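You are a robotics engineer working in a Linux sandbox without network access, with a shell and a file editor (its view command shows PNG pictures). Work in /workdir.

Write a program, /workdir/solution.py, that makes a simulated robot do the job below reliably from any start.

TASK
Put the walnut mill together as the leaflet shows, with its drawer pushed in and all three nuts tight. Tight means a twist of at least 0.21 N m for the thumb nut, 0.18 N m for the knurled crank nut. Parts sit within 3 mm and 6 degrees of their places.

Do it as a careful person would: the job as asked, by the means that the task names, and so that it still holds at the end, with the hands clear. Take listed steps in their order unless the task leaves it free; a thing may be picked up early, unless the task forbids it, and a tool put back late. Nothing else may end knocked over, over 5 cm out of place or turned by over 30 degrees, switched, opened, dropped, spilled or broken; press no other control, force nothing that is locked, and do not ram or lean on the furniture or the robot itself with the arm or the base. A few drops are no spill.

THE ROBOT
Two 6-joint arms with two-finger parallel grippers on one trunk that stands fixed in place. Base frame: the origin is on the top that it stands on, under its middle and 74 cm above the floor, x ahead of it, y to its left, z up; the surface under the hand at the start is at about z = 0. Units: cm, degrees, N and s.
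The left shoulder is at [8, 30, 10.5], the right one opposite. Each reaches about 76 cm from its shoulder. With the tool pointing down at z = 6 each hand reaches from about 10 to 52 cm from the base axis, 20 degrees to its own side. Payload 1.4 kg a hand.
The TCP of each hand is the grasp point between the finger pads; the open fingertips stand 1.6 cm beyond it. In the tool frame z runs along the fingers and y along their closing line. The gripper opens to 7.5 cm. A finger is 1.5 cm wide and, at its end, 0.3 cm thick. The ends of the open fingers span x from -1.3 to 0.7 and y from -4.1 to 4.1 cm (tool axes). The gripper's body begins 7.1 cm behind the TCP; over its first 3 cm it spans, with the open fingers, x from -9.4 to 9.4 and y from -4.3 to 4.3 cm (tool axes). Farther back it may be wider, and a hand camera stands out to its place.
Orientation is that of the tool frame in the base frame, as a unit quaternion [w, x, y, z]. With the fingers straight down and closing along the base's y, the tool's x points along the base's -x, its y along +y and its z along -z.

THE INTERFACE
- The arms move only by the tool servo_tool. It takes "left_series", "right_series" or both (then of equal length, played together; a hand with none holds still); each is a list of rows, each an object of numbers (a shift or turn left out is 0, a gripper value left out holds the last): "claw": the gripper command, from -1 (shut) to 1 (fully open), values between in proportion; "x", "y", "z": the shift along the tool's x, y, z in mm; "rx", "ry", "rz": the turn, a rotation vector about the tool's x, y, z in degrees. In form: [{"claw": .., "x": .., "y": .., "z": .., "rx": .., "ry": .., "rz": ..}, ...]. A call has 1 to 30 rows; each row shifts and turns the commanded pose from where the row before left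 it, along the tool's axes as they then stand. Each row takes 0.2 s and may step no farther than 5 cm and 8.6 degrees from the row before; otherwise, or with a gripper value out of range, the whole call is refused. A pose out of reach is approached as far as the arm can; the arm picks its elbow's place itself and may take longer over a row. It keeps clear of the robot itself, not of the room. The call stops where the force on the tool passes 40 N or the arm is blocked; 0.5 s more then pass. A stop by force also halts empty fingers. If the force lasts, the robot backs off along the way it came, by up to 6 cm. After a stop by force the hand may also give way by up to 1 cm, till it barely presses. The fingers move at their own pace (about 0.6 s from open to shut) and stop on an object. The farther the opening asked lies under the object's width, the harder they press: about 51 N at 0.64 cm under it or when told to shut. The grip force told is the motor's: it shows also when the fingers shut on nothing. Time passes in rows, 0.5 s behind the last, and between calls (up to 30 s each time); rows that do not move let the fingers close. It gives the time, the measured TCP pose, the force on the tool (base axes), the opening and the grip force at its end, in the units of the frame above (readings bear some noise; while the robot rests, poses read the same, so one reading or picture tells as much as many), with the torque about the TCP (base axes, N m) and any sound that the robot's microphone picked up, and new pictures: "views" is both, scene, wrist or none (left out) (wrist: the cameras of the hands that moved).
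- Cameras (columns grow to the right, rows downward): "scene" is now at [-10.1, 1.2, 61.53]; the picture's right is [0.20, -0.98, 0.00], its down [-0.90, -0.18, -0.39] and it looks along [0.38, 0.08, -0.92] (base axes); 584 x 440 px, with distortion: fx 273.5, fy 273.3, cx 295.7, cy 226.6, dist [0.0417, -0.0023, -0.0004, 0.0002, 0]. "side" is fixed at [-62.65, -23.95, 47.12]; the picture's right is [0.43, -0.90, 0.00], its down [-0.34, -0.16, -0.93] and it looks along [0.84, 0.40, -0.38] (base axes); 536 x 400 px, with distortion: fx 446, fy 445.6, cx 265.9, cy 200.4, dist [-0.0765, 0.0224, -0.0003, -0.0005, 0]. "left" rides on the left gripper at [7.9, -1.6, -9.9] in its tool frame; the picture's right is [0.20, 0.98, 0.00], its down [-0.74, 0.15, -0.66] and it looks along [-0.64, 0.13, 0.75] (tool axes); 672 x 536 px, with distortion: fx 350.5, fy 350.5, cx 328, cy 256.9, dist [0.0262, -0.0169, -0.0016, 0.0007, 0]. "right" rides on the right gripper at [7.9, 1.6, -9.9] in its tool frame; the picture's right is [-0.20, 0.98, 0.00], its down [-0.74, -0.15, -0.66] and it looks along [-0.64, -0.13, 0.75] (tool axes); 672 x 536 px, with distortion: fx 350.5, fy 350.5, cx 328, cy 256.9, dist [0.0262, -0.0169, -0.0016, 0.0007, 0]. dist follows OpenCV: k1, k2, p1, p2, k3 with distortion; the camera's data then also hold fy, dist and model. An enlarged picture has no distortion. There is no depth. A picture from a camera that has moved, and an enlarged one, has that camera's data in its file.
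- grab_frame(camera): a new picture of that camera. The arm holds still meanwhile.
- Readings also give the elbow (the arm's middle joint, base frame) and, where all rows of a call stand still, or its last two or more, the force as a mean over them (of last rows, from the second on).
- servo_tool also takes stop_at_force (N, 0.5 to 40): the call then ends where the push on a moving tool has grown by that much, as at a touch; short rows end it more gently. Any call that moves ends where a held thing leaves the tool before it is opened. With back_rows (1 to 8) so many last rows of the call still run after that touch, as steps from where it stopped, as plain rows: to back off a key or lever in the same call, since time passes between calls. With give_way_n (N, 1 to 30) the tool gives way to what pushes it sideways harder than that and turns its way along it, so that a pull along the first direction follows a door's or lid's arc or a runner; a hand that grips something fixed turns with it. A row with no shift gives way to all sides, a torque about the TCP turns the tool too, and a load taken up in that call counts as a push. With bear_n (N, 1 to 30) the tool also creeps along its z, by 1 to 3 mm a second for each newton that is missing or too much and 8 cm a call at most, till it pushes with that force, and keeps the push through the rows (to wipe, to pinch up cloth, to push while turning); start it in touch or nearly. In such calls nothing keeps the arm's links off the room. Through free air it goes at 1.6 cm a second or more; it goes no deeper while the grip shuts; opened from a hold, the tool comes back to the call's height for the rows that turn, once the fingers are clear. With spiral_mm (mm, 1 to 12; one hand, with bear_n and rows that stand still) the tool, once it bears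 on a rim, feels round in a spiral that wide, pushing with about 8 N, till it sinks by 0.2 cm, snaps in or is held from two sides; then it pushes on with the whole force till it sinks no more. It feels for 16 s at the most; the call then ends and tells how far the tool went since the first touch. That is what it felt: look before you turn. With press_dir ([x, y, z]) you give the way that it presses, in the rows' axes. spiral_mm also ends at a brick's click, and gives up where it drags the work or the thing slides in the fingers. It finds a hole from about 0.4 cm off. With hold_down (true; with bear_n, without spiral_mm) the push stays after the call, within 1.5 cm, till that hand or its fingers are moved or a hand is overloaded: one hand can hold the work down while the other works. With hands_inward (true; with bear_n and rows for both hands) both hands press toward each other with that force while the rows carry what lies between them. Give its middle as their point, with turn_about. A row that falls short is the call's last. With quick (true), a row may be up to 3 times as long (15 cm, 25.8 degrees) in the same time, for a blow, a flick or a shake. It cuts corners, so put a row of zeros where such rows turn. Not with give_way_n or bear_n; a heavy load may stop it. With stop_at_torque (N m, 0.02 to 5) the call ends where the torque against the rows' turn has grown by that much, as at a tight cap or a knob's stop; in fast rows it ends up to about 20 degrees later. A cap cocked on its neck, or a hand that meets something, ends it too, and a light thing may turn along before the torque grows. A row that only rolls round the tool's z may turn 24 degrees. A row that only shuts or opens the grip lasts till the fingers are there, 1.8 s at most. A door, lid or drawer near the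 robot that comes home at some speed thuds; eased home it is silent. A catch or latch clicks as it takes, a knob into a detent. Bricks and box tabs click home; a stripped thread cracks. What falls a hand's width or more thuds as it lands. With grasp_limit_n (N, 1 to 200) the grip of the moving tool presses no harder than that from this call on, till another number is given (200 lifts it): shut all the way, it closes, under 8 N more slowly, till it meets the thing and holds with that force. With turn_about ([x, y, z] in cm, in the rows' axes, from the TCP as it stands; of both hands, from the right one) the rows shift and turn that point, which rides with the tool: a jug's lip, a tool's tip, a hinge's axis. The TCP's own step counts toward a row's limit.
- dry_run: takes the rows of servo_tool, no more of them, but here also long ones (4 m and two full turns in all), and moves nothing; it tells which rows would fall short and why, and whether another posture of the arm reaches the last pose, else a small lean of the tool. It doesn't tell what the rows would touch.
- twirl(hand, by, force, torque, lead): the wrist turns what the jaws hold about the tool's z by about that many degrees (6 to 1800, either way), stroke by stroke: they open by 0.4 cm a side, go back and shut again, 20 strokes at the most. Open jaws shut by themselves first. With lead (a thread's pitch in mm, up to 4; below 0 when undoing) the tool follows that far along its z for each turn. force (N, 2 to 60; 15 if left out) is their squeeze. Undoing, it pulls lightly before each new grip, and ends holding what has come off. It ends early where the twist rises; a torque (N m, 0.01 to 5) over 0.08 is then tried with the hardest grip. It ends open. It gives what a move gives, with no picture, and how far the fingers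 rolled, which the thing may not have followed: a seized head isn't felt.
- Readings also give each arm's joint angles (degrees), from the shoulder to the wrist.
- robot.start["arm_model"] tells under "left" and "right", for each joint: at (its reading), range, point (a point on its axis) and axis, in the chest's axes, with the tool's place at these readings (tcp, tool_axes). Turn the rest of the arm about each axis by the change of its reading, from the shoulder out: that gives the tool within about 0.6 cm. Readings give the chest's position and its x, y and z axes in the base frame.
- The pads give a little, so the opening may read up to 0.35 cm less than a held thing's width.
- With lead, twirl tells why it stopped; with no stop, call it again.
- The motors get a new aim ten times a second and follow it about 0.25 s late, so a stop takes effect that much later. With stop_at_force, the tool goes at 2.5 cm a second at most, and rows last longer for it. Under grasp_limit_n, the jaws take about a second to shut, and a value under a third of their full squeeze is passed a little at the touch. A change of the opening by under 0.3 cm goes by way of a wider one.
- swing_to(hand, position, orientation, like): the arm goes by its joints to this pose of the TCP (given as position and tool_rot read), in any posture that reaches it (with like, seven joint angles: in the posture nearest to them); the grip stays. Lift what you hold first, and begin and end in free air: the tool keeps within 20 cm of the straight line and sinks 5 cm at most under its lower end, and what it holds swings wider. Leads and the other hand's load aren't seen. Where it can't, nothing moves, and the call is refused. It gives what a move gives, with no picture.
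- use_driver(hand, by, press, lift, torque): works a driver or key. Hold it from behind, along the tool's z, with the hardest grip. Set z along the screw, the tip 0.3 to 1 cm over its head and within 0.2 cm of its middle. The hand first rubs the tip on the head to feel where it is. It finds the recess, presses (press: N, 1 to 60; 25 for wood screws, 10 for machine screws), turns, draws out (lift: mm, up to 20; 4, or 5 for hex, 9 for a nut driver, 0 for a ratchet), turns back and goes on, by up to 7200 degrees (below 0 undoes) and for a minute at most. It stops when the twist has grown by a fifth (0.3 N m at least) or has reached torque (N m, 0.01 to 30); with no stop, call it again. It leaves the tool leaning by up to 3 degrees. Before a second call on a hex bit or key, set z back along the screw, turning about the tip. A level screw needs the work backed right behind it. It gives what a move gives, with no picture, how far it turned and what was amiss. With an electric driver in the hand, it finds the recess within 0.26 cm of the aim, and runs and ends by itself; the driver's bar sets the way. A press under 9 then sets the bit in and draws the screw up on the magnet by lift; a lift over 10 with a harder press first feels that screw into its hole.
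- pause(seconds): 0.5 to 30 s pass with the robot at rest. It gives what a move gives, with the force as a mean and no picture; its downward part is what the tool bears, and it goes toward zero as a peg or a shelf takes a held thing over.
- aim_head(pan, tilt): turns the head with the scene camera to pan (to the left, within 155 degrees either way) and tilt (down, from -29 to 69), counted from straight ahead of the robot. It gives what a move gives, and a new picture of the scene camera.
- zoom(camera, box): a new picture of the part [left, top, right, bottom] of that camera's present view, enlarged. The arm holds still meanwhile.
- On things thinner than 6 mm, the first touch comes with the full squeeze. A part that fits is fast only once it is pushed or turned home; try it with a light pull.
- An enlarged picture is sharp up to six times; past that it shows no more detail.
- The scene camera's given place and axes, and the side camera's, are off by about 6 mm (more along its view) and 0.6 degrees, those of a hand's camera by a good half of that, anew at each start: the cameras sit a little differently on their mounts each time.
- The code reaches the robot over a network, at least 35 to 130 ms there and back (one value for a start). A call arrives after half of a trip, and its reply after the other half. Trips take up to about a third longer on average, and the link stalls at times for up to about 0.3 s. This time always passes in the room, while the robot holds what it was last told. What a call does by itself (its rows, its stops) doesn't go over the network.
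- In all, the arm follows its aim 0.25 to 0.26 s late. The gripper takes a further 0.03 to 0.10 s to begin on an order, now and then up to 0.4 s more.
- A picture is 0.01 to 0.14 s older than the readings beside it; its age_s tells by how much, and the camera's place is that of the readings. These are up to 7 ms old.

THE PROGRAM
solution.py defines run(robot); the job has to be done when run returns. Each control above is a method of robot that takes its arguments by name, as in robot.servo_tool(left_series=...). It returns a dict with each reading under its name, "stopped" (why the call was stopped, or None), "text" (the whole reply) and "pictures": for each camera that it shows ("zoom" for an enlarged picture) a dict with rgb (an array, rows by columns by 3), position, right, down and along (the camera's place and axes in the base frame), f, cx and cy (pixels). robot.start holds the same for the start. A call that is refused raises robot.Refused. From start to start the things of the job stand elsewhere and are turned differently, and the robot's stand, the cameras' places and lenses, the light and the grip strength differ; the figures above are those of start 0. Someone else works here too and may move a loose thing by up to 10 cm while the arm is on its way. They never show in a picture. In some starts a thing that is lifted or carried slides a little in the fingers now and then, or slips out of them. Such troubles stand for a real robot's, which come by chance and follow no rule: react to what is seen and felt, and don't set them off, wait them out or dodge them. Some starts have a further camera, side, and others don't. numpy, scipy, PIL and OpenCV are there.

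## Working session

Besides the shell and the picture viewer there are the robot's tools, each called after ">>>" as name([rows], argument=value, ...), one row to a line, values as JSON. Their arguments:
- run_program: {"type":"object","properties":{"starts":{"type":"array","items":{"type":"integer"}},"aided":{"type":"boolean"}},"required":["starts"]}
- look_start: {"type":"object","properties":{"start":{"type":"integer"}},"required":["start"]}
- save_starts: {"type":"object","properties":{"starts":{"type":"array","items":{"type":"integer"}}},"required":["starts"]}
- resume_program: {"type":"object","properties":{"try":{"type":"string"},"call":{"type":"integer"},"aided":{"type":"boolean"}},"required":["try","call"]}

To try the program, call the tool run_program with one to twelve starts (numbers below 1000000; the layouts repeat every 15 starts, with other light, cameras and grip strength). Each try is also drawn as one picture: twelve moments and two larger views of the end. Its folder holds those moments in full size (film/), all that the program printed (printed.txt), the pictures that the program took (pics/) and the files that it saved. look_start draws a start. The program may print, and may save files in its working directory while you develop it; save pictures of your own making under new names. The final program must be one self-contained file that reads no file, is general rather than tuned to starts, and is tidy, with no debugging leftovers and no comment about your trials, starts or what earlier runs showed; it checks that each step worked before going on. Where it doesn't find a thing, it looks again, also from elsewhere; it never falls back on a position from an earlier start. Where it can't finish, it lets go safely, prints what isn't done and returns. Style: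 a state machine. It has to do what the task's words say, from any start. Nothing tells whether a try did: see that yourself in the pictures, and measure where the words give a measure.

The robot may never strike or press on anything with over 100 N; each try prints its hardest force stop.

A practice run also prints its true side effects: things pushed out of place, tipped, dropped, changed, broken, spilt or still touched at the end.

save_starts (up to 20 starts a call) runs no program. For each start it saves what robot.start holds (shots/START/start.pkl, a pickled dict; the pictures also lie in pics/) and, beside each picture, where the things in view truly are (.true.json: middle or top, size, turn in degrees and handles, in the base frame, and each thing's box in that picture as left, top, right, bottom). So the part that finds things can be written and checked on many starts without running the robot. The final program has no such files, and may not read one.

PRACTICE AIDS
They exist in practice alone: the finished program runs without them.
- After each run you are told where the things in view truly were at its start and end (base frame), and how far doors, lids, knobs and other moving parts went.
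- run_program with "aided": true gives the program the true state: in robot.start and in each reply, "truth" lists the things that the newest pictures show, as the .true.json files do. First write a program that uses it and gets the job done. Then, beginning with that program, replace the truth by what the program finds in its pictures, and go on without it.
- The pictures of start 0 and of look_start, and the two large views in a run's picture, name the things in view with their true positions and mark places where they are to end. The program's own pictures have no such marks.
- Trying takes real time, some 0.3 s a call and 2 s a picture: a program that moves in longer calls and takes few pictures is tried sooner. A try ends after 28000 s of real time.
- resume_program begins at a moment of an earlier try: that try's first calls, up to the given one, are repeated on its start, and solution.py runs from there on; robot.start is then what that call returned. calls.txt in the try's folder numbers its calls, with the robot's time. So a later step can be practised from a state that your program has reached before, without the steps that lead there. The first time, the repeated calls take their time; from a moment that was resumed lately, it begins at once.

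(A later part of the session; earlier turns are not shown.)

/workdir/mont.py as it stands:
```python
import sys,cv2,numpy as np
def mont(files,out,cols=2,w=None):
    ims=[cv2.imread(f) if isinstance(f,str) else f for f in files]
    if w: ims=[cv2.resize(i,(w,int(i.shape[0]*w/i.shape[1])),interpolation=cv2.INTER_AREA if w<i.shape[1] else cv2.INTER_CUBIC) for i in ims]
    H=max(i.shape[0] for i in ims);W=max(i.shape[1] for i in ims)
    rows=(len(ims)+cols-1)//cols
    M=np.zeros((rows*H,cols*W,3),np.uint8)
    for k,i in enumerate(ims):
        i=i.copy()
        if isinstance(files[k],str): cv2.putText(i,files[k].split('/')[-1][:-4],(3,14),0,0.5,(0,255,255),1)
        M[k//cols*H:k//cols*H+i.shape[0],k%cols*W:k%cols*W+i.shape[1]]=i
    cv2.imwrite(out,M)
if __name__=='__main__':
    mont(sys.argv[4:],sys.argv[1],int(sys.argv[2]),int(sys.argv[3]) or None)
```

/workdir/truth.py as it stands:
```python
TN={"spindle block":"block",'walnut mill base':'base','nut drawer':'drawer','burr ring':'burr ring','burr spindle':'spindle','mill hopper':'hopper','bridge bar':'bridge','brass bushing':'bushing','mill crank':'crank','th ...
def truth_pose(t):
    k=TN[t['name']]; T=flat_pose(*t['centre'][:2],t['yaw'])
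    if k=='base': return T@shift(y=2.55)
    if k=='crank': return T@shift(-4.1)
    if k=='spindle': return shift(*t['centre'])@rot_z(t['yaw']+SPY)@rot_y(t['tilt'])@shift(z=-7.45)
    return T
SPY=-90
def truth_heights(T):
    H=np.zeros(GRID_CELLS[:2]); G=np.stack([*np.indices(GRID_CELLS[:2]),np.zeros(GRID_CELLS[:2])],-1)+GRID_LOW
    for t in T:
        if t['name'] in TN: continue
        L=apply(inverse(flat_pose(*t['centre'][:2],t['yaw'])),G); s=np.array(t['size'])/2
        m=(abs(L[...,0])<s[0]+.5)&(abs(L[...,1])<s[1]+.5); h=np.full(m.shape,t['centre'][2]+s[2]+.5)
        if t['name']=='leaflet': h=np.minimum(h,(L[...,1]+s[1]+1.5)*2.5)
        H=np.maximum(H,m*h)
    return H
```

```bash
cd /workdir; cat hooks.py; cat dev.py; cat tr.sh ed.py
```

```text
# ---- development hooks ----
import pickle,sys,os,traceback,types,re,time
exec(open('/workdir/truth.py').read())
np.set_printoptions(precision=2,suppress=True,linewidth=200)
G=globals()
STATIC={**{n:v for n,v in G.items() if isinstance(v,(Shape,Kind))},**{'K'+n:k for n,k in KINDS.items()},**{'F%d'%n:k for n,k in FINGERS.items()},**{'S%d'%n:k for n,k in enumerate(STEPS)}}
class Pk(pickle.Pickler):
    def persistent_id(s,o):
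        if isinstance(o,Log): return ('robot',)
        if isinstance(o,type) and G.get(o.__name__) is o and o.__module__==Log.__module__: return ('class',o.__name__)
        if isinstance(o,(Shape,Kind,Step)):
            for n,v in STATIC.items():
                if v is o: return ('static',n)
        if isinstance(o,np.ndarray) and o.size>200000: return ('big',)
def dump(o,f):
    with open(f,'wb') as h: Pk(h).dump(o)
def undump(f,robot=None):
    class U(pickle.Unpickler):
        def persistent_load(s,p): return robot if p[0]=='robot' else G[p[1]] if p[0]=='class' else STATIC[p[1]] if p[0]=='static' else None
    return U(open(f,'rb')).load()
def _gs(s):
    d={k:v for k,v in s.__dict__.items() if k in('focal','centre','camera','size')}
    if getattr(s,'keep',0): d['png']=cv2.imencode('.png',np.dstack([s.rgb,s.masked]),[cv2.IMWRITE_PNG_COMPRESSION,1])[1].tobytes()
    return d
def _ss(s,d):
    s.__dict__.update(d)
    if 'png' in d: a=cv2.imdecode(np.frombuffer(d['png'],np.uint8),-1); s.rgb=a[...,:3].copy(); s.masked=a[...,3].copy()
    else: s.masked=np.zeros(s.size[::-1],np.uint8)
Picture.__getstate__=_gs; Picture.__setstate__=_ss
class Log:
    n=0; f=None
    def __init__(s,robot): s.r=robot; s.start=robot.start; s.Refused=robot.Refused; s.truth=robot.start.get('truth'); s.L=[]
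    def __getattr__(s,n):
        f=getattr(s.r,n)
        def g(**k):
            Log.n+=1; r=f(**k)
            if r.get('truth'): s.truth=r['truth']
            s.L.append((Log.n,n,k,{a:b for a,b in r.items() if a!='pictures'}))
            for l in r.get('text','').split('\n'):
                if not l.startswith(('left_','right_','clock','chest','head','left joints','right joints','taken','stops so far')) and 'of its own' not in l: say('  !!',l[:300])
            return r
        return g
def say(*a):
    if Log.f: _print(Log.n,*a,file=Log.f,flush=True)
    else: _print(*a)
def wrapm(cls,name,after):
    f=getattr(cls,name)
    def g(s,*a,**k): r=f(s,*a,**k); after(s,r,*a,**k); return r
    setattr(cls,name,g)
def _sent(s,r,aims,*a,**k):
    who='<'.join(f.name for f in traceback.extract_stack()[::-1] if f.name not in('g','_sent','send'))
    o=''
    if s.held: 
        d=inverse(JOB.goal.world)@s.held.world; o=f'off {s.held.place-JOB.goal.place} rot {JOB.goal.world[:3,:3]@rotvec_of(d)}'
    say(' ','<'.join(who.split('<')[:2]),s.side[0],len(aims),'pad',s.pad,'lag',s.lag,'w',s.width,'F',np.array(s.reply[s.side+'_ft_force']),'Tz',s.reply[s.side+'_torque'][2],o)
def drawfit(P,sights,w=480):
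    k=w/P.size[0]; im=cv2.resize((255*(P.rgb[:,:,::-1]/255)**.7).astype(np.uint8),None,fx=k,fy=k,interpolation=cv2.INTER_AREA)
    for s in sights:
        if s.picture is not P: continue
        px=(P.project(apply(s.body.world,s.points))[0]+.5)*k-.5
        for (u,v),m in zip(np.clip(px,-9,9000),s.matched): cv2.circle(im,(int(u*8),int(v*8)),5,(0,255,0) if m else (0,0,255),-1,cv2.LINE_AA,3)
    return cv2.resize(im,(w,int(w*.78)))
def nameof(b): return b.kind.name if hasattr(b,'kind') else 'f'
def hook_match():
    m=Worker.match; last={}
    wrapm(Fit,'search',lambda s,r,*a: last.update(F=s,n=last.get('n',0)+1)); wrapm(Fit,'accept',lambda s,r,*a: last.update(F=s))
    def g(s,pictures,needed,*a,**k):
        tag=f'{Log.n:04d}'
        if not os.path.exists(f'look/{tag}.pkl'):
            for P in pictures: P.keep=1
            dump((s,pictures,needed,a,k),f'look/{tag}.pkl')
            for P in pictures: P.keep=0
        b=needed[-1]; w0=b.world; l0=b.local.copy(); arm=next((x for x in s.arms.values() if x.camera is pictures[-1].camera),s.arms['left']); h0=arm.pad
        last['n']=0; r=m(s,pictures,needed,*a,**k); F=last['F']
        cv2.imwrite(f'look/{tag}.jpg',np.hstack([drawfit(P,F.sights) for P in pictures]))
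        T=[t for t in (s.robot.truth or []) if TN.get(t['name'])==nameof(b)]; o=''
        if T: t=min(T,key=lambda t:norm(t['centre']-b.middle)); o=f"true-est {t['centre']-b.middle} tilt {t['tilt']}/{tilt_of(b.world):.1f}"
        say('  LOOK',r,last['n'],' '.join(f'{nameof(x)[:7]}={F.support(x):.2f}' for x in dict.fromkeys([b]+[q.body for q in F.sights]) if x is b or x is s.mill),'/'.join(f'{F.support(b,P):.1f}' for P in pictures),'dhand',arm.pad-h0,'dlocal',twist_of(inverse(l0)@b.local),o)
        return r
    Worker.match=g
def truth_survey(s):
    T=json.load(open('/workdir/keep/truths.json')); t0=[t for t in s.robot.start['truth'] if 'base' in t['name']][0]
    T=min(T,key=lambda L:sum(norm(np.subtract(t['centre'],t0['centre']))+abs(t['yaw']-t0['yaw']) for t in L if 'base' in t['name']))
    if s.mill.found:
        for a in s.arms.values(): s.park(a)
        s.scene.whole(); N=[t for t in s.robot.truth if t['name'] in TN and (t['centre'][2]<5 or 'base' in t['name'])]; say('TRUTH',[(t['name'],t['centre'],t['yaw'],t['tilt']) for t in s.robot.truth if t['name'] in TN]); used=[]
        for t in N:
            c=[p for p in s.parts if p.kind.name==TN[t['name']] and p.parent is s.table and p not in used]
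            if c: p=min(c,key=lambda p:norm(p.middle-t['centre'])); used.append(p); p.put(s.table,truth_pose(t)).loosen_flat(.15,1); p.found=True
        return s.choose
    for t in T:
        if t['name'] in TN:
            p=next(p for p in s.parts if p.kind.name==TN[t['name']] and not p.found); p.put(s.table,truth_pose(t)).loosen_flat(.15,1); p.found=True
            if p.kind.name=='spindle': p.loosen(.1,1)
    s.room.set_clutter(truth_heights(T)); s.room.rest={'left':vec(20,-35,100,55,0,0),'right':vec(-20,-35,100,55,0,0)}
    for a in s.arms.values(): s.park(a)
    s.match([s.scene.whole(),s.scene.close_up(s.mill.middle,16)],[s.mill])
    return s.choose
import json
_print=print
def print(*a,**k):
    _print(*a,**k)
    if Log.f and not k: say('PRINT',*a)
def run(robot):
    global JOB
    R=Log(robot); Log.f=open('trace.txt','w'); os.makedirs('look',exist_ok=True); os.makedirs('ck',exist_ok=True); t0=time.time()
    cv2.setNumThreads(1); CFG.update(CFG.get('by',{}).get(int(os.getcwd().split('start')[-1]),{}))
    wrapm(Arm,'send',_sent); hook_match()
    if CFG.get('truth'): Job.survey=truth_survey; truth_survey.__name__='survey'
    if CFG.get('resume'):
        f=CFG['resume']; JOB,name=undump(f,R); Log.n=int(re.findall(r'ck/(\d+)',f)[0]); JOB.room.set_clutter(JOB.room.heights)
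    else: JOB,name=Job(R),'prepare'; JOB.done=CFG.get('first',0)
    def enter(s,state):
        name=state.__name__; dump((s,name),f'ck/{Log.n:04d}_{name}.pkl'); c=s.plan
        say('STATE',name,STEPS[min(s.done,len(STEPS)-1)].name,f't={time.time()-t0:.0f} cpu={time.process_time():.0f}',f'{c.part.kind.name} {c.arm.side} cost {c.cost:.1f} final {c.final} w {c.width} pad {apply(c.grip,PAD)} q {solve(c.arm.side,c.part.world@c.grip).round()} -> {solve(c.arm.side,c.goal@c.grip).round()}' if name=='fetch' else '')
        if name=='choose':
            while s.done in CFG.get('skip',()): s.done+=1
        if CFG.get('until') and eval(CFG['until']): raise KeyboardInterrupt
    try:
        if CFG.get('exp'): G[CFG['exp']](JOB,R)
        else:
            e=Job.enter; Job.enter=lambda s,state:(enter(s,state),e(s,state))[1]; JOB.work(getattr(JOB,name))
    except KeyboardInterrupt: print('until',JOB.done,round(time.time()-t0))
    except Exception: say(traceback.format_exc()); print(traceback.format_exc()[-400:])
    finally: dump((JOB,'choose'),f'ck/{Log.n:04d}_end.pkl'); pickle.dump(R.L,open('log.pkl','wb'))
import glob,pickle,json,sys
for f in sorted(glob.glob('/workdir/src/s*.py')): exec(compile(open(f).read(),f,'exec'))
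from mont import mont
from scipy.spatial import cKDTree
np.set_printoptions(precision=2,suppress=True,linewidth=170)
def load(f):
    p={k:(np.array(v) if isinstance(v,list) else v) for k,v in json.load(open(f+'.json')).items()}; p['rgb']=cv2.imread(f+'.png')[:,:,::-1].copy(); return p
def campose(p):
    u,_,v=np.linalg.svd(np.array([p['right'],p['down'],p['along']]).T); return pose(u@v,p['position'])
def mkpic(p,parent=None,frame=None):
    rgb=p['rgb']
    if 'dist' in p:
        K=np.array([[p['f'],0,p['cx']],[0,p['fy'],p['cy']],[0,0,1]]);K2=K.copy();K2[1,1]=p['f']
        rgb=cv2.undistort(rgb,K,np.array(p['dist']),None,K2)
    if frame is None:
        frame=Frame(parent).put(parent,campose(p))
    P=Picture(rgb,p['f'],(p['cx'],p['cy']),frame)
    if 'dist' in p: P.masked[:6]=P.masked[-6:]=1; P.masked[:,:6]=P.masked[:,-6:]=1
    return P
def draw(P,sights,k=1.5,txt=''):
    im=cv2.resize((255*(P.rgb[:,:,::-1]/255)**.6).astype(np.uint8),None,fx=k,fy=k,interpolation=cv2.INTER_CUBIC)
    for s in sights:
        if s.picture is not P: continue
        px=(P.project(apply(s.body.world,s.points))[0]+.5)*k-.5
        for (u,v),m in zip(np.clip(px,-9,9000),s.matched): cv2.circle(im,(int(u*8),int(v*8)),8,(0,255,0) if m else (0,0,255),-1,cv2.LINE_AA,3)
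    cv2.putText(im,txt,(4,18),0,.6,(0,255,255),1,cv2.LINE_AA)
    return im
def calibrate(make,par,fits,bodies,iters=4,sig=.2,width=1.5,fixed=()):
    names=[n for n in par if n not in fixed]; p0=dict(par)
    for it in range(iters):
        keys={(b.key,) if hasattr(b,'key') else () for b in bodies}; kof=lambda b:(b.key,) if hasattr(b,'key') else ()
        SH={k:make(*k,**par) for k in keys}; ALT={k:[make(*k,**{**par,n:par[n]+.01}) for n in names] for k in keys}
        for b in bodies: b.shape=SH[kof(b)]
        H=np.eye(len(names))/sig**2; g=-np.array([par[n]-p0[n] for n in names])/sig**2
        for F in fits:
            F.look(); F.refine((2*width,width))
            A=[];y=[];W=[]
            for s in F.sights:
                px,sl,sc=s.linearise(F.loose); s.probe(px,int(4*width)+3); miss=s.match(px,np.hypot(width,.012*sc)); lk=s.likely
                rows=np.einsum("nc,nck->nk",s.normal,sl); J=np.zeros((len(px),len(names)))
                if s.body in bodies:
                    eye=apply(inverse(s.body.world),s.picture.camera.place); sh=SH[kof(s.body)]; alt=ALT[kof(s.body)]
                    def at(shape):
                        P,T,_=shape.edges(eye)
                        d,i=cKDTree(np.c_[P,.3*T]).query(np.c_[s.points,.3*s.tangents],k=4)
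                        D=P[i]-s.points[:,None]; Tm=T[i]+s.tangents[:,None]; Tm/=np.linalg.norm(Tm,axis=2,keepdims=True)+1e-9
                        D-=(D*Tm).sum(2,keepdims=True)*Tm
                        D=D[np.arange(len(D)),np.linalg.norm(D,axis=2).argmin(1)]
                        ok=np.linalg.norm(D,axis=1)<.03
                        return ((s.picture.project(apply(s.body.world,s.points+D))[0]-px)*s.normal).sum(1),ok
                    b0,ok0=at(sh)
                    for k,a in enumerate(alt):
                        b1,ok=at(a); J[:,k]=(b1-b0)/.01*ok*ok0
                A.append(np.c_[J,rows]);y.append(miss);W.append(lk/(lk+.2)/(2*np.hypot(.6,.02*sc))**2)
            if not A: continue
            A=np.vstack(A);y=np.concatenate(y);W=np.concatenate(W);n=len(names)
            N=A.T@(A*W[:,None]);b=A.T@(W*y); N[n:,n:]+=np.eye(len(N)-n); b[n:]-=F.state
            K=N[:n,n:]@np.linalg.inv(N[n:,n:]); H+=N[:n,:n]-K@N[n:,:n]; g+=b[:n]-K@b[n:]
        d=np.linalg.solve(H,g)
        for n,v in zip(names,d): par[n]+=v
    sd=np.sqrt(np.diag(np.linalg.inv(H)))
    print(', '.join(f'{n}={par[n]:.3f}({s*1000:.0f})' for n,s in zip(names,sd)))
    return par
exec(open('/workdir/plot.py').read())

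class FakeRobot:
    def __init__(s,start): s.start=start
def draw_balls(im,P,c,r,k=1,col=(0,255,255)):
    px,d=P.project(c)
    for p,dd,rr in zip(px,d,r):
        if dd>rr+1 and abs(p).max()<5000: cv2.circle(im,(int(p[0]*k),int(p[1]*k)),int(k*rr*P.focal/dd),col,1,cv2.LINE_AA)
exec(open('/workdir/truth.py').read())
def truth_of(n):
    n%=15; T=[]
    def add(L):
        for t in L:
            if not any(t['name']==u['name'] and norm(np.subtract(t['centre'],u['centre']))<1 for u in T): T.append(t)
    for f in glob.glob(f'/workdir/runs/00[39]_start{n}/log.pkl'):
        for _,_,r,_ in pickle.load(open(f,'rb')): add(r.get('truth') or [])
    for g in glob.glob(f'/workdir/shots/{n}/pics/*.true.json'):
        j=json.load(open(g)); add(j if isinstance(j,list) else j.get('things',j))
    return T
exec(compile(open('/workdir/hooks.py').read(),'/workdir/hooks.py','exec'))
TT=json.load(open('/workdir/keep/truths.json'))
def world_of(n):
    s=Job(FakeRobot(pickle.load(open(f'/workdir/shots/{n}/start.pkl','rb'))))
    for t in TT[n]:
        if t['name'] in TN:
            p=next(p for p in s.parts if p.kind.name==TN[t['name']] and not p.found); p.put(s.table,truth_pose(t)); p.found=True
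    s.room.set_clutter(truth_heights(TT[n])); s.room.rest={'left':vec(20,-35,100,55,0,0),'right':vec(-20,-35,100,55,0,0)}
    return s
def why(s,p,place,moves,top=6):
    tools,widths,poor=p.kind.grasps; at=((place@p.kind.turns)[:,None]@tools).reshape(-1,4,4); w=np.tile(widths,len(p.kind.turns))
    for a in s.arms.values():
        st=[(m@at,w,0) for m in moves]+[(moved(moves[0]@at,b*way_out(moves[0]@at)),np.minimum(w+1.4,7.5),.2*b) for b in (0,1.5,3.5,6)]
        Q=[solve(a.side,t) for t,_,_ in st]; J=np.array([joint_room(a.side,q) for q in Q]); ok=np.flatnonzero(J.min(0)>-5)
        if not len(ok): print(a.side,'out of reach',J.min(0).max()); continue
        C=np.array([s.room.clearance(a,q[ok],o[ok],[p])-wn for q,(t,o,wn) in zip(Q,st)]); S=np.array([strain(a.side,q[ok]) for q in Q]).max(0)
        sc=np.minimum(C.min((0,2)),(J.min(0)[ok]-5)/10)
        for k in np.argsort(-sc)[:top]:
            t=at[ok[k]]; print(a.side,'pad',apply(inverse(place)@t,PAD).round(1),'lean %.0f az %.0f'%(angle_between(t[:3,2],-UP),bearing(t[:3,1])-90),'q',Q[0][ok[k]].round(),'jr %.0f@%d'%(J[:,ok[k]].min(),J[:,ok[k]].argmin()),'strain %.1f'%S[k],'clear',C[:,k,:3].min(0),C[:,k,:3].argmin(0))
def upto(s,n):
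    for s.done,step in enumerate(STEPS[:n]):
        p=[p for p in s.loose_parts if p.kind.name==step.name][-1]; p.put(s.mill,s.part(step.holder).world@step.seat)
    s.done=n
#!/bin/bash
# tr.sh run start pattern [from] [to]
awk -v a=${4:-0} -v b=${5:-99999} '($1+0>=a && $1+0<=b)' /workdir/runs/$(printf %03d $((10#$1)))_start$2/trace.txt | grep -E "${3:-.}" | sed -E 's/ +/ /g; s/\[ /[/g; s/ \]/]/g; s/([ [-])0\./\1./g' | cut -c1-${W:-200}
def sub(f,*pairs):
    f='/workdir/'+f; s=open(f).read()
    for a,b in zip(pairs[::2],pairs[1::2]):
        assert s.count(a)==1,(f,s.count(a),a[:80])
        s=s.replace(a,b)
    open(f,'w').write(s)
def between(f,a,b,new):
    """replace from a up to (not including) b; b None = end"""
    f='/workdir/'+f; s=open(f).read(); assert s.count(a)==1,(f,s.count(a),a)
    i=s.index(a); j=len(s) if b is None else s.index(b,i+1)
    open(f,'w').write(s[:i]+new+s[j:])
```

```bash
cd /workdir; ls runs | tail -12; ls runs/018_start22 runs/018_start22/film; cat truth.py; cat keep/feas.py; W=170 ./tr.sh 18 22 'STATE|PRINT'
```

```text
014_start8
015_start3
016_start3
017_start0
017_start11
017_start3
017_start7
018_start21
018_start22
018_start25
018_start29
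018_start71
runs/018_start22:
calls.txt
ck
film
film.png
log.pkl
look
pics
printed.txt
solution.py
trace.txt

runs/018_start22/film:
00_0s.png
01_37s.png
02_62s.png
03_102s.png
04_142s.png
05_200s.png
06_254s.png
07_358s.png
08_448s.png
09_588s.png
10_688s.png
11_771s.png
TN={"spindle block":"block",'walnut mill base':'base','nut drawer':'drawer','burr ring':'burr ring','burr spindle':'spindle','mill hopper':'hopper','bridge bar':'bridge','brass bushing':'bushing','mill crank':'crank','thumb nut':'thumb nut','knurled crank nut':'crank nut'}
def truth_pose(t):
    k=TN[t['name']]; T=flat_pose(*t['centre'][:2],t['yaw'])
    if k=='base': return T@shift(y=2.55)
    if k=='crank': return T@shift(-4.1)
    if k=='spindle': return shift(*t['centre'])@rot_z(t['yaw']+SPY)@rot_y(t['tilt'])@shift(z=-7.45)
    return T
SPY=-90
def truth_heights(T):
    H=np.zeros(GRID_CELLS[:2]); G=np.stack([*np.indices(GRID_CELLS[:2]),np.zeros(GRID_CELLS[:2])],-1)+GRID_LOW
    for t in T:
        if t['name'] in TN: continue
        L=apply(inverse(flat_pose(*t['centre'][:2],t['yaw'])),G); s=np.array(t['size'])/2
        m=(abs(L[...,0])<s[0]+.5)&(abs(L[...,1])<s[1]+.5); h=np.full(m.shape,t['centre'][2]+s[2]+.5)
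        if t['name']=='leaflet': h=np.minimum(h,(L[...,1]+s[1]+1.5)*2.5)
        H=np.maximum(H,m*h)
    return H
exec(open('/workdir/dev.py').read())
def feas(s):
    out=[]; room=s.room
    for s.done,step in enumerate(STEPS):
        s.fitted=None
        if not s.candidates: out.append(step.name[:7]+':?'); continue
        p=s.candidates[0]; o=step.name[:7]+':'; seat=None
        for it in range(7):
            c=s.plan_step() or s.plan_clearing() or s.plan_shove()
            if c is None: o+='NONE'; break
            if isinstance(c,Carry):
                if c.part.kind is not p.kind: o+='(%s)'%c.part.kind.name[:7]
                tool=c.goal@c.grip; o+=f"{c.arm.side[0].upper()}{c.cost:.0f}"+(f"@{angle_between(tool[:3,2],-UP):.0f}" if c.final else '>')
                if c.final:
                    p=c.part; seat=c.goal if step.name=='crank' else s.seat@rot_z(40*(step.name=='spindle'))
                    if not step.short: break
                    s.fitted=p.put(s.mill,moved(seat,s.way*step.short)); seat=None
                else: c.part.put(s.table,c.goal)
            elif isinstance(c,Push):
                o+=f'/{c.arm.side[0]}{c.cost:.0f}'
                if c.part is s.fitted: break
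                o+='[%s %.0fcm %.0f]'%(c.part.kind.name,norm(apply(c.moves[-1],c.part.place)-c.part.place),yaw_of(c.moves[-1])); c.part.put(s.table,c.moves[-1]@c.part.world)
            else: o+=f'/{c.arm.side[0]}{c.cost:.0f}@{c.lean}x{c.first-c.last:.0f}'; break
        p.put(s.mill,s.seat if seat is None else seat)
        out.append(o)
    return ' '.join(out)
if __name__=='__main__':
  for n in map(int,sys.argv[1:]):
    t0=time.time(); o=feas(world_of(n)); print(n,f'{time.time()-t0:.0f}s',o,flush=True)
0 STATE prepare drawer t=0 cpu=1 
9 STATE survey drawer t=7 cpu=1 
13 STATE choose drawer t=15 cpu=2 
13 STATE fetch burr ring t=17 cpu=4 burr ring left cost 6.2 final True w 5.2 pad [. -. 1.8] q [-18. -11. 136. 54. -20. -89.] -> [-35. 23. 76. 61. -2. -5.]
25 STATE insert burr ring t=38 cpu=7 
92 STATE choose burr ring t=173 cpu=19 
92 STATE advance burr ring t=173 cpu=19 
92 STATE choose spindle t=173 cpu=19 
92 STATE fetch spindle t=179 cpu=26 spindle left cost 5.5 final True w 1.2 pad [-. -. 10.2] q [-16. 14. 119. 57. 13. -53.] -> [-38. -14. 143. -29. -8. -1.]
111 STATE insert spindle t=211 cpu=28 
144 STATE choose spindle t=278 cpu=34 
144 STATE advance spindle t=278 cpu=34 
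144 STATE choose hopper t=278 cpu=34 
144 STATE fetch hopper t=279 cpu=35 hopper left cost 2.4 final True w .3 pad [4.15 . 4.95] q [-5. 35. 89. 8. -31. -25.] -> [-18. 9. 99. 31. 40. 36.]
158 STATE insert hopper t=302 cpu=36 
188 STATE choose hopper t=360 cpu=40 
188 STATE advance hopper t=360 cpu=40 
188 STATE choose bridge t=360 cpu=40 
188 STATE fetch bridge t=361 cpu=41 bridge right cost 9.0 final False w 3.0 pad [. . .95] q [6. 3. 126. 32. 6. 17.] -> [67. 39. 77. 46. -8. -22.]
206 STATE set_down bridge t=387 cpu=43 
219 STATE choose bridge t=416 cpu=45 
219 STATE fetch bridge t=417 cpu=45 bridge left cost 2.4 final True w 3.0 pad [-. . .95] q [-27. -15. 145. 32. 31. 58.] -> [-36. 9. 87. 49. -3. -4.]
236 STATE insert bridge t=446 cpu=48 
349 PRINT insert: the bridge does not go on
349 STATE recover bridge t=731 cpu=60 
349 STATE unload bridge t=731 cpu=60 
356 STATE set_down bridge t=752 cpu=61 
368 STATE recover bridge t=771 cpu=62 
368 STATE survey bridge t=771 cpu=62 
371 STATE choose bridge t=778 cpu=63 
371 STATE fetch bridge t=778 cpu=63 bridge left cost 8.0 final True w 3.0 pad [. -. .95] q [-76. 39. 79. 33. -8. -14.] -> [-36. 14. 79. 57. -3. -5.]
390 STATE insert bridge t=802 cpu=64 
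449 STATE choose bridge t=936 cpu=71 
449 STATE advance bridge t=936 cpu=71 
449 STATE choose bushing t=936 cpu=71 
449 STATE fetch bushing t=941 cpu=75 bushing left cost 2.5 final True w 2.6 pad [-. . 1.98] q [-2. -10. 143. 10. 17. 21.] -> [-27. 11. 83. 54. 26. 36.]
464 STATE insert bushing t=968 cpu=77 
505 STATE choose bushing t=1049 cpu=84 
505 STATE advance bushing t=1049 cpu=84 
505 STATE choose thumb nut t=1049 cpu=84 
505 STATE fetch crank t=1055 cpu=89 crank right cost 2.7 final True w 2.6 pad [-. . .92] q [93. -28. 156. 25. 30. 43.] -> [44. 25. 60. 55. -9. -9.]
518 STATE insert crank t=1078 cpu=91 
519 PRINT insert: the right arm was stopped on its way
519 STATE recover crank t=1084 cpu=92 
519 STATE unload crank t=1084 cpu=92 
523 STATE set_down crank t=1089 cpu=93 
536 STATE recover crank t=1109 cpu=95 
536 STATE survey crank t=1109 cpu=95 
539 PRINT survey: the right arm was stopped on its way
539 STATE recover crank t=1116 cpu=95 
539 STATE survey crank t=1116 cpu=95 
541 STATE choose crank t=1118 cpu=95 
541 STATE fetch crank t=1123 cpu=100 crank left cost 5.6 final True w 2.52 pad [8.25 -. 3.] q [-60. 8. 124. 28. 47. 64.] -> [-56. 16. 72. 57. -37. -40.]
546 PRINT fetch: the crank is not where it was
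546 STATE recover crank t=1136 cpu=102 
546 PRINT until 8 1136
```

View /workdir/start0/pics/000_scene.png

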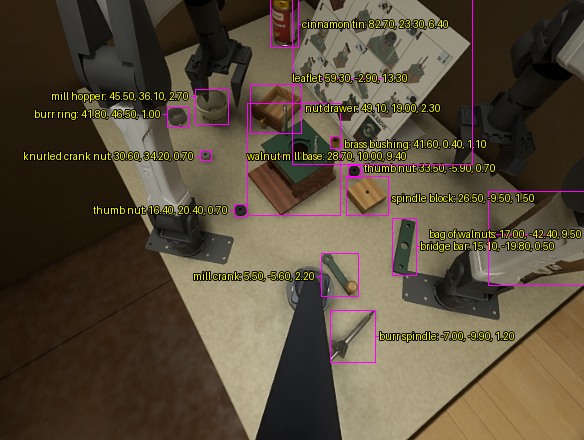

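```bash
cd /workdir; W=190 ./tr.sh 18 22 '.' 25 92 | sed -E 's/ pad \[[^]]*\]//; s/ w [0-9.]+//; s/Tz [-0-9.]+//'
```

```text
25 LOOK True 1 burr ri=0.80 base=0.77 .8/0.8 dhand [.04 -.03 -.03] dlocal [.03 -. -.02 -.14 -.24 -.26] true-est [.01 -.09 -.05] tilt 1/0.7
25 STATE insert burr ring t=38 cpu=7 
27 move<travel l 32 lag [-.12 .14 .03] F [.6 .3 .]  off [-.12 .15 3.35] rot [-.22 .7 -.49]
28 move<travel r 14 lag [.07 -.03 .27] F [-.2 -1.2 1.1]  
29 LOOK True 1 base=0.73 .7 dhand [-1.35 .19 2.37] dlocal [.03 .01 . . . -.25] true-est [-.11 .07 -.03] tilt 0/0.0
33 LOOK True 1 burr ri=0.81 base=0.71 .8/0.8/0.8/0.8 dhand [.27 .32 -.11] dlocal [-.04 .01 .04 -.02 .59 -.1] true-est [-.05 .1 -.1] tilt 2/2.0
34 move<pass_gate l 4 lag [.03 .06 -.35] F [2.1 -1.1 -.6]  off [-. .07 1.35] rot [.45 .9 -.19]
35 move<pass_gate l 1 lag [. -.02 -.16] F [3.3 -1.3 -.1]  off [. -.02 .99] rot [.09 .05 -.09]
38 LOOK True 1 burr ri=0.82 base=0.68 .8/0.8/0.8 dhand [.01 .01 -.06] dlocal [-.02 -. .03 -.09 .02 -.05] true-est [-.04 .14 -.06] tilt 0/0.1
39 move<settle l 1 lag [.03 .06 -.04] F [1.6 -.6 -.4]  off [.04 .06 1.07] rot [-. -.34 .21]
40 move<settle l 1 lag [-.04 -.06 .02] F [-1.1 .6 -2.9]  off [-.02 -.05 1.15] rot [. -.34 .21]
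41 press<pass_gate l 6 lag [.03 .05 .48] F [2.1 -1.4 1.1]  off [.04 .04 .73] rot [-.3 -.49 .29]
42 press<rub l 26 lag [.32 -.27 .5] F [3. -.7 .5]  off [.14 .07 .86] rot [-.72 -.73 -1.84]
43 press<pass_gate l 3 lag [.09 -.05 .81] F [-1.6 .7 -.8]  off [.12 -.06 .79] rot [-.61 -1.05 -.14]
44 move<pass_gate l 4 lag [-.01 .08 .47] F [-1.3 2.6 -2.5]  off [.01 .03 1.61] rot [-.24 -.55 -.2]
47 LOOK True 4 burr ri=0.68 .8/0.4/0.8 dhand [.08 -.04 -.02] dlocal [-.05 -.01 .04 -.24 -.03 -.01] true-est [-.09 .13 -.02] tilt 1/0.7
48 move<settle l 1 lag [-.01 -.03 .23] F [-.1 .3 -1.1]  off [-. -.08 1.46] rot [-.62 -.08 .11]
49 move<settle l 1 lag [-.04 . -.11] F [. .6 -1.6]  off [-.04 -.04 1.1] rot [-.15 .28 .07]
50 press<pass_gate l 6 lag [-.01 -.03 .6] F [1.7 -.6 2.4]  off [. -.08 .84] rot [-.3 -.31 .03]
51 press<rub l 26 lag [.53 -.41 .39] F [2.2 -1.9 2.1]  off [.37 -.11 .85] rot [-.79 -1.21 -1.95]
52 press<pass_gate l 3 lag [.22 -.19 .83] F [.6 1.1 2.4]  off [.26 -.26 .8] rot [-.94 -1.24 -.42]
53 move<pass_gate l 4 lag [-.03 -.08 -.19] F [.9 -.3 -.3]  off [-.12 -.03 .96] rot [.16 .05 2.77]
54 move<settle l 1 lag [-.01 . -.09] F [-4.4 3.8 -4.6]  off [-.1 .04 1.02] rot [.16 .05 2.77]
55 move<settle l 1 lag [-.01 .03 .08] F [-4.8 3.8 -6.]  off [-.11 .08 1.21] rot [.15 .19 3.01]
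56 press<pass_gate l 7 lag [.06 -.07 .62] F [1.6 -2. 2.9]  off [-. -.03 .86] rot [-.2 -.69 3.08]
57 press<rub l 26 lag [.39 -.46 .35] F [-4. 3.9 -4.4]  off [.12 -.08 .84] rot [-1.04 -.89 1.38]
58 press<pass_gate l 3 lag [.17 -.03 .82] F [-6.2 3.4 -.2]  off [.12 -.02 .8] rot [-1. -.96 3.06]
59 move<pass_gate l 4 lag [.18 .09 -.13] F [-5.6 2.7 -5.1]  off [.1 -.05 1.01] rot [-.14 -.32 -2.22]
62 LOOK True 7 burr ri=0.55 .7/0.3/0.7 dhand [-.02 -.12 .01] dlocal [-.06 -. -. .68 -1.27 -.89] true-est [-.08 .09 -.02] tilt 3/2.0
63 move<settle l 1 lag [-.1 -.09 .18] F [-2.9 2.1 -2.6]  off [-.15 -.21 1.3] rot [.18 -.98 -3.57]
64 move<settle l 1 lag [.02 .03 -.04] F [-2.4 2.2 -4.2]  off [-.1 -.12 1.14] rot [-.11 .1 -3.13]
65 press<pass_gate l 6 lag [-.01 .01 .64] F [-.7 .6 .8]  off [-.1 -.12 .89] rot [-.07 -.14 -2.98]
66 press<rub l 26 lag [.4 -.43 .36] F [-3. 1.2 -.3]  off [.12 -.2 .88] rot [-.39 -.75 -4.94]
67 press<pass_gate l 3 lag [.18 -.14 .94] F [2.4 -1.1 4.3]  off [.12 -.3 .92] rot [-.89 -1.11 -3.17]
68 move<pass_gate l 4 lag [-.08 -.15 .04] F [-2.4 1.3 -3.1]  off [.19 -.16 1.31] rot [-.47 .11 -.24]
69 move<settle l 1 lag [. -.08 .03] F [.7 .6 -1.1]  off [.26 -.11 1.31] rot [-.18 .06 .07]
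70 move<settle l 1 lag [.01 -.01 .] F [-2.5 1.1 -3.3]  off [.28 -.04 1.28] rot [-.18 .06 .08]
71 press<pass_gate l 7 lag [-.02 .02 .51] F [2.4 -1.8 3.7]  off [.26 .02 .88] rot [-.01 -.23 -.01]
72 press<rub l 26 lag [.55 -.35 .36] F [-4.3 3.5 -3.3]  off [.66 . .86] rot [-.53 -1.49 -1.73]
73 press<pass_gate l 3 lag [.35 -.09 .76] F [-1.7 3.1 .7]  off [.67 -.11 .85] rot [-.67 -1.48 -.05]
74 move<pass_gate l 4 lag [.06 .11 -.] F [-2. 1.4 -2.9]  off [.01 .17 1.19] rot [.06 -.36 .05]
77 LOOK True 7 burr ri=0.58 .8/0.3/0.6 dhand [.13 .06 .] dlocal [.02 -.02 -.03 -1.63 -1.36 -2.97] true-est [-.15 .12 -.06] tilt 2/2.2
78 move<pass_gate l 1 lag [-.04 .02 -.14] F [-6.9 5.4 -5.6]  off [-.11 .08 1.06] rot [.16 .18 .02]
81 LOOK True 7 burr ri=0.59 .7/0.2/0.7 dhand [.06 -.02 -.02] dlocal [.03 .02 -.02 .11 -.29 -.01] true-est [-.13 .12 -.02] tilt 2/0.2
82 move<settle l 1 lag [.03 .02 .09] F [-2.3 1.7 -2.9]  off [-.02 .09 1.26] rot [.13 -.16 .15]
83 press<pass_gate l 7 lag [. .02 .45] F [2.8 -1.5 2.6]  off [-.05 .08 .74] rot [.1 -.38 .04]
84 press<rub l 26 lag [.29 -.28 -.23] F [2.8 -1.5 -.9]  off [.02 .14 .15] rot [-.08 -.03 -1.44]
85 press<pass_gate l 3 lag [.03 -.03 .07] F [3.1 -.9 1.]  off [-.04 .04 .12] rot [.27 .15 -.29]
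86 press<lower l 4 lag [.01 .02 .78] F [1.6 -.9 2.9]  off [.01 .02 .09] rot [-.04 -.14 -.24]
87 relax<let_go l 4 lag [.19 -.12 .25] F [.8 .1 .1]  
88 move<let_go l 7 lag [.04 -.1 .18] F [-.3 1. .3]  
92 LOOK True 4 burr ri=0.71 .8/0.4/0.8/0.9 dhand [-.09 .02 -.] dlocal [-.08 -.08 .03 -.47 .24 1.11] true-est [.02 .04 -.12] tilt 0/0.4
92 STATE choose burr ring t=173 cpu=19 
92 STATE advance burr ring t=173 cpu=19 
92 STATE choose spindle t=173 cpu=19 
92 STATE fetch spindle t=179 cpu=26 spindle left cost 5.5 final True q [-16. 14. 119. 57. 13. -53.] -> [-38. -14. 143. -29. -8. -1.]
```

```bash
cd /workdir; grep -l "spiral_mm\|bear_n" -r exp bak runs/*/solution.py | head -30; ls exp keep bak; grep -l twirl -r exp bak runs/*/solution.py | head
```

```text
bak:
hooks_b.py
src_a
src_b
src_c

exp:
e1.py
e2.py
e3.py
e4.py
e5.py
e6.py
logw.py
mv.py
x1.py
x2.py
x3.py

keep:
armerr.pkl
c1.py
c2.py
c3.py
c4.py
c5.py
c6.py
feas.py
plans.py
truths.json
```

```bash
cd /workdir; W=190 ./tr.sh 18 22 '.' 236 349 | sed -E 's/ pad \[[^]]*\]//; s/ w [0-9.]+//; s/Tz [-0-9.]+//; s/ F \[[^]]*\]//' | grep -v 'move<settle'
```

```text
236 LOOK True 1 bridge=0.84 base=0.72 .8/0.9 dhand [-.04 -.08 .02] dlocal [.01 -.03 -.01 -1.16 .12 .19] true-est [.04 .03 -.] tilt 1/2.2
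236 STATE insert bridge t=446 cpu=48 
237 move<travel l 27 lag [-.11 -.13 .17]  off [-.12 -.1 8.16] rot [.58 -.3 -.47]
238 move<travel r 14 lag [-.06 -.15 .09]  
239 LOOK True 1 base=0.76 .8 dhand [-.06 -.08 -.12] dlocal [.01 -.02 . . . .13] true-est [-.09 .15 -.03] tilt 0/0.0
243 LOOK True 4 bridge=0.00 .0/0.0/0.0/0.0 dhand [.03 .04 -.01] dlocal [.02 -. . .05 -.06 .02] true-est [.03 .08 -.11] tilt 2/1.1
244 move<pass_gate l 5 lag [.15 .02 -.32]  off [-.95 .38 6.08] rot [.67 .33 -.04]
245 move<pass_gate l 1 lag [-.04 .08 -.07]  off [-1.14 .43 5.78] rot [.24 -.05 .21]
246 press<pass_gate l 6 lag [-.04 -.03 -.]  off [-1.14 .31 4.95] rot [-.22 .08 .19]
247 move<pass_gate l 3 lag [.02 . -.07]  off [-.96 .3 4.17] rot [-.26 .1 .31]
250 LOOK True 4 bridge=0.00 .0/0.0/0.0 dhand [-.03 -.09 -.06] dlocal [-.03 -. .01 .04 .12 .01] true-est [-.07 .08 -.12] tilt 0/0.2
251 press<pass_gate l 6 lag [-.07 -.09 .06]  off [-1.03 .21 3.41] rot [-.1 -.08 -.06]
252 move<pass_gate l 1 lag [-.04 .01 .19]  off [-.95 .29 3.74] rot [-.27 -.28 -.09]
253 press<pass_gate l 8 lag [-.04 .02 .25]  off [-.94 .29 2.9] rot [-.07 -.33 -.01]
254 move<pass_gate l 4 lag [-.08 .04 .14]  off [-.08 .04 3.14] rot [-.21 -.12 .21]
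257 LOOK True 4 bridge=0.00 .0/0.0/0.0 dhand [-. -.03 .01] dlocal [-.01 -.01 .01 -.03 -.01 .] true-est [-.08 -.01 -.06] tilt 1/0.3
259 press<pass_gate l 6 lag [.02 .02 -.08]  off [.02 .03 2.22] rot [.26 .4 .01]
260 move<pass_gate l 3 lag [.05 . -.25]  off [.05 .02 1.26] rot [.35 .66 -.07]
261 move<pass_gate l 1 lag [-.05 -. -.09]  off [-.05 . .86] rot [-.02 -.01 -.28]
264 LOOK True 4 bridge=0.00 .0/0.0/0.0 dhand [.06 .02 -.07] dlocal [-.03 -.02 .02 -.08 -.01 -.03] true-est [-.07 .08 -.11] tilt 1/0.1
270 press<pass_gate l 7 lag [-. -.07 .65]  off [-.01 -.07 .7] rot [-.12 -.24 .02]
271 press<rub l 26 lag [.21 -.39 .43]  off [.01 -.04 .77] rot [-.86 -.61 -1.16]
272 press<pass_gate l 3 lag [-.04 -.08 .99]  off [-.04 -.09 .78] rot [-.69 -1. -.83]
273 move<pass_gate l 4 lag [-.02 .01 .04]  off [-. -.04 1.18] rot [-.16 -.01 -.48]
276 LOOK True 4 bridge=0.00 .0/0.0/0.0 dhand [.05 .04 .01] dlocal [. -.01 .01 -.02 .04 -.09] true-est [-.05 .01 -.09] tilt 1/0.3
277 press<pass_gate l 7 lag [-. .01 .53]  off [.02 -.04 .76] rot [.07 -.56 -.15]
278 press<rub l 26 lag [.26 -.26 .34]  off [.08 .04 .75] rot [-.33 -.31 -.62]
279 press<pass_gate l 3 lag [.01 .07 .77]  off [.03 .01 .75] rot [-.25 -.93 -.21]
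280 move<pass_gate l 4 lag [-.11 -.16 -.24]  off [-. .01 .85] rot [.27 .05 1.04]
285 press<pass_gate l 6 lag [. -.02 .66]  off [.1 .13 .86] rot [-.42 -.32 1.35]
286 press<rub l 26 lag [.15 -.3 .25]  off [.04 .2 .76] rot [-1.46 .32 1.23]
287 press<pass_gate l 3 lag [-.06 . .73]  off [.03 .14 .68] rot [-1.37 .07 1.52]
288 move<pass_gate l 4 lag [-.01 -.01 .37]  off [.13 .16 1.41] rot [-1.22 .33 .09]
291 LOOK True 4 bridge=0.00 .0/0.0/0.0 dhand [-.05 -.16 -.] dlocal [-.02 -. .01 .07 -.13 -.19] true-est [-.08 .08 -.12] tilt 1/1.3
297 press<pass_gate l 9 lag [-.1 -.12 .52]  off [.05 .08 .66] rot [-.43 -.05 -1.41]
298 press<rub l 26 lag [.11 -.47 .37]  off [.05 .09 .67] rot [-1.3 .02 -2.15]
299 press<pass_gate l 3 lag [-.09 -.11 .75]  off [.06 .08 .64] rot [-1.11 -.14 -2.07]
300 move<pass_gate l 4 lag [.15 .2 -.26]  off [.04 .08 .73] rot [1.28 -.14 -1.71]
306 press<pass_gate l 5 lag [.05 .12 .65]  off [-.06 -.05 .74] rot [-.2 -.56 .01]
307 press<rub l 26 lag [.33 -.11 .43]  off [.01 .07 .8] rot [-.76 -.78 -.02]
308 press<pass_gate l 3 lag [.09 .14 .93]  off [-.02 -.03 .76] rot [-.52 -1.06 .2]
309 move<pass_gate l 4 lag [-.11 -.06 -.17]  off [-.03 .17 .94] rot [.05 .13 .19]
312 LOOK True 4 bridge=0.00 .0/0.0/0.0 dhand [.03 -.12 -.02] dlocal [-.02 -.01 .01 .18 .2 .23] true-est [-.12 .06 -.14] tilt 1/0.4
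318 press<pass_gate l 6 lag [.03 -.09 .6]  off [.1 .13 .81] rot [-.41 -.48 -.04]
319 press<rub l 26 lag [.14 -.47 .52]  off [.01 .1 .97] rot [-1.38 -.53 -.95]
320 press<pass_gate l 3 lag [-.06 -.08 .87]  off [.03 .12 .83] rot [-.93 -.92 .11]
321 move<pass_gate l 4 lag [-.19 -.13 .19]  off [-. .16 1.36] rot [-.16 -.2 .7]
327 press<pass_gate l 8 lag [-.11 -.12 .43]  off [.08 .16 .7] rot [-.32 -.11 1.32]
328 press<rub l 26 lag [.14 -.4 .39]  off [.13 .24 .73] rot [-.98 -.26 .5]
329 press<pass_gate l 3 lag [-.06 -.06 .71]  off [.13 .21 .73] rot [-.61 -.58 .64]
330 move<pass_gate l 4 lag [.27 .16 -.3]  off [.12 .22 .78] rot [-.09 -. .29]
333 LOOK True 7 bridge=0.00 .0/0.0/0.0 dhand [-.03 -.19 .02] dlocal [. -.01 .01 .18 .11 -.24] true-est [-.16 .1 -.1] tilt 1/0.1
339 press<pass_gate l 6 lag [.07 -.02 .79]  off [-.09 .04 .96] rot [-.56 -.45 -1.26]
340 press<rub l 26 lag [.19 -.27 .58]  off [-.18 .14 1.18] rot [-1.19 -.42 -1.57]
341 press<pass_gate l 4 lag [-.01 .05 .95]  off [-.18 .1 .88] rot [-.86 -.65 -1.58]
342 move<pass_gate l 4 lag [-.26 -.02 .43]  off [-.18 .17 1.66] rot [.17 .01 -1.03]
347 press<pass_gate l 6 lag [-.03 . .41]  off [.06 .17 .74] rot [-.18 -.45 -.21]
348 press<rub l 26 lag [.16 -.33 .39]  off [.04 .19 .76] rot [-.93 -.48 -.17]
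349 press<pass_gate l 3 lag [-.02 .01 .66]  off [.07 .17 .73] rot [-.74 -.64 -.09]
349 PRINT insert: the bridge does not go on
349 STATE recover bridge t=731 cpu=60 
349 STATE unload bridge t=731 cpu=60 
```

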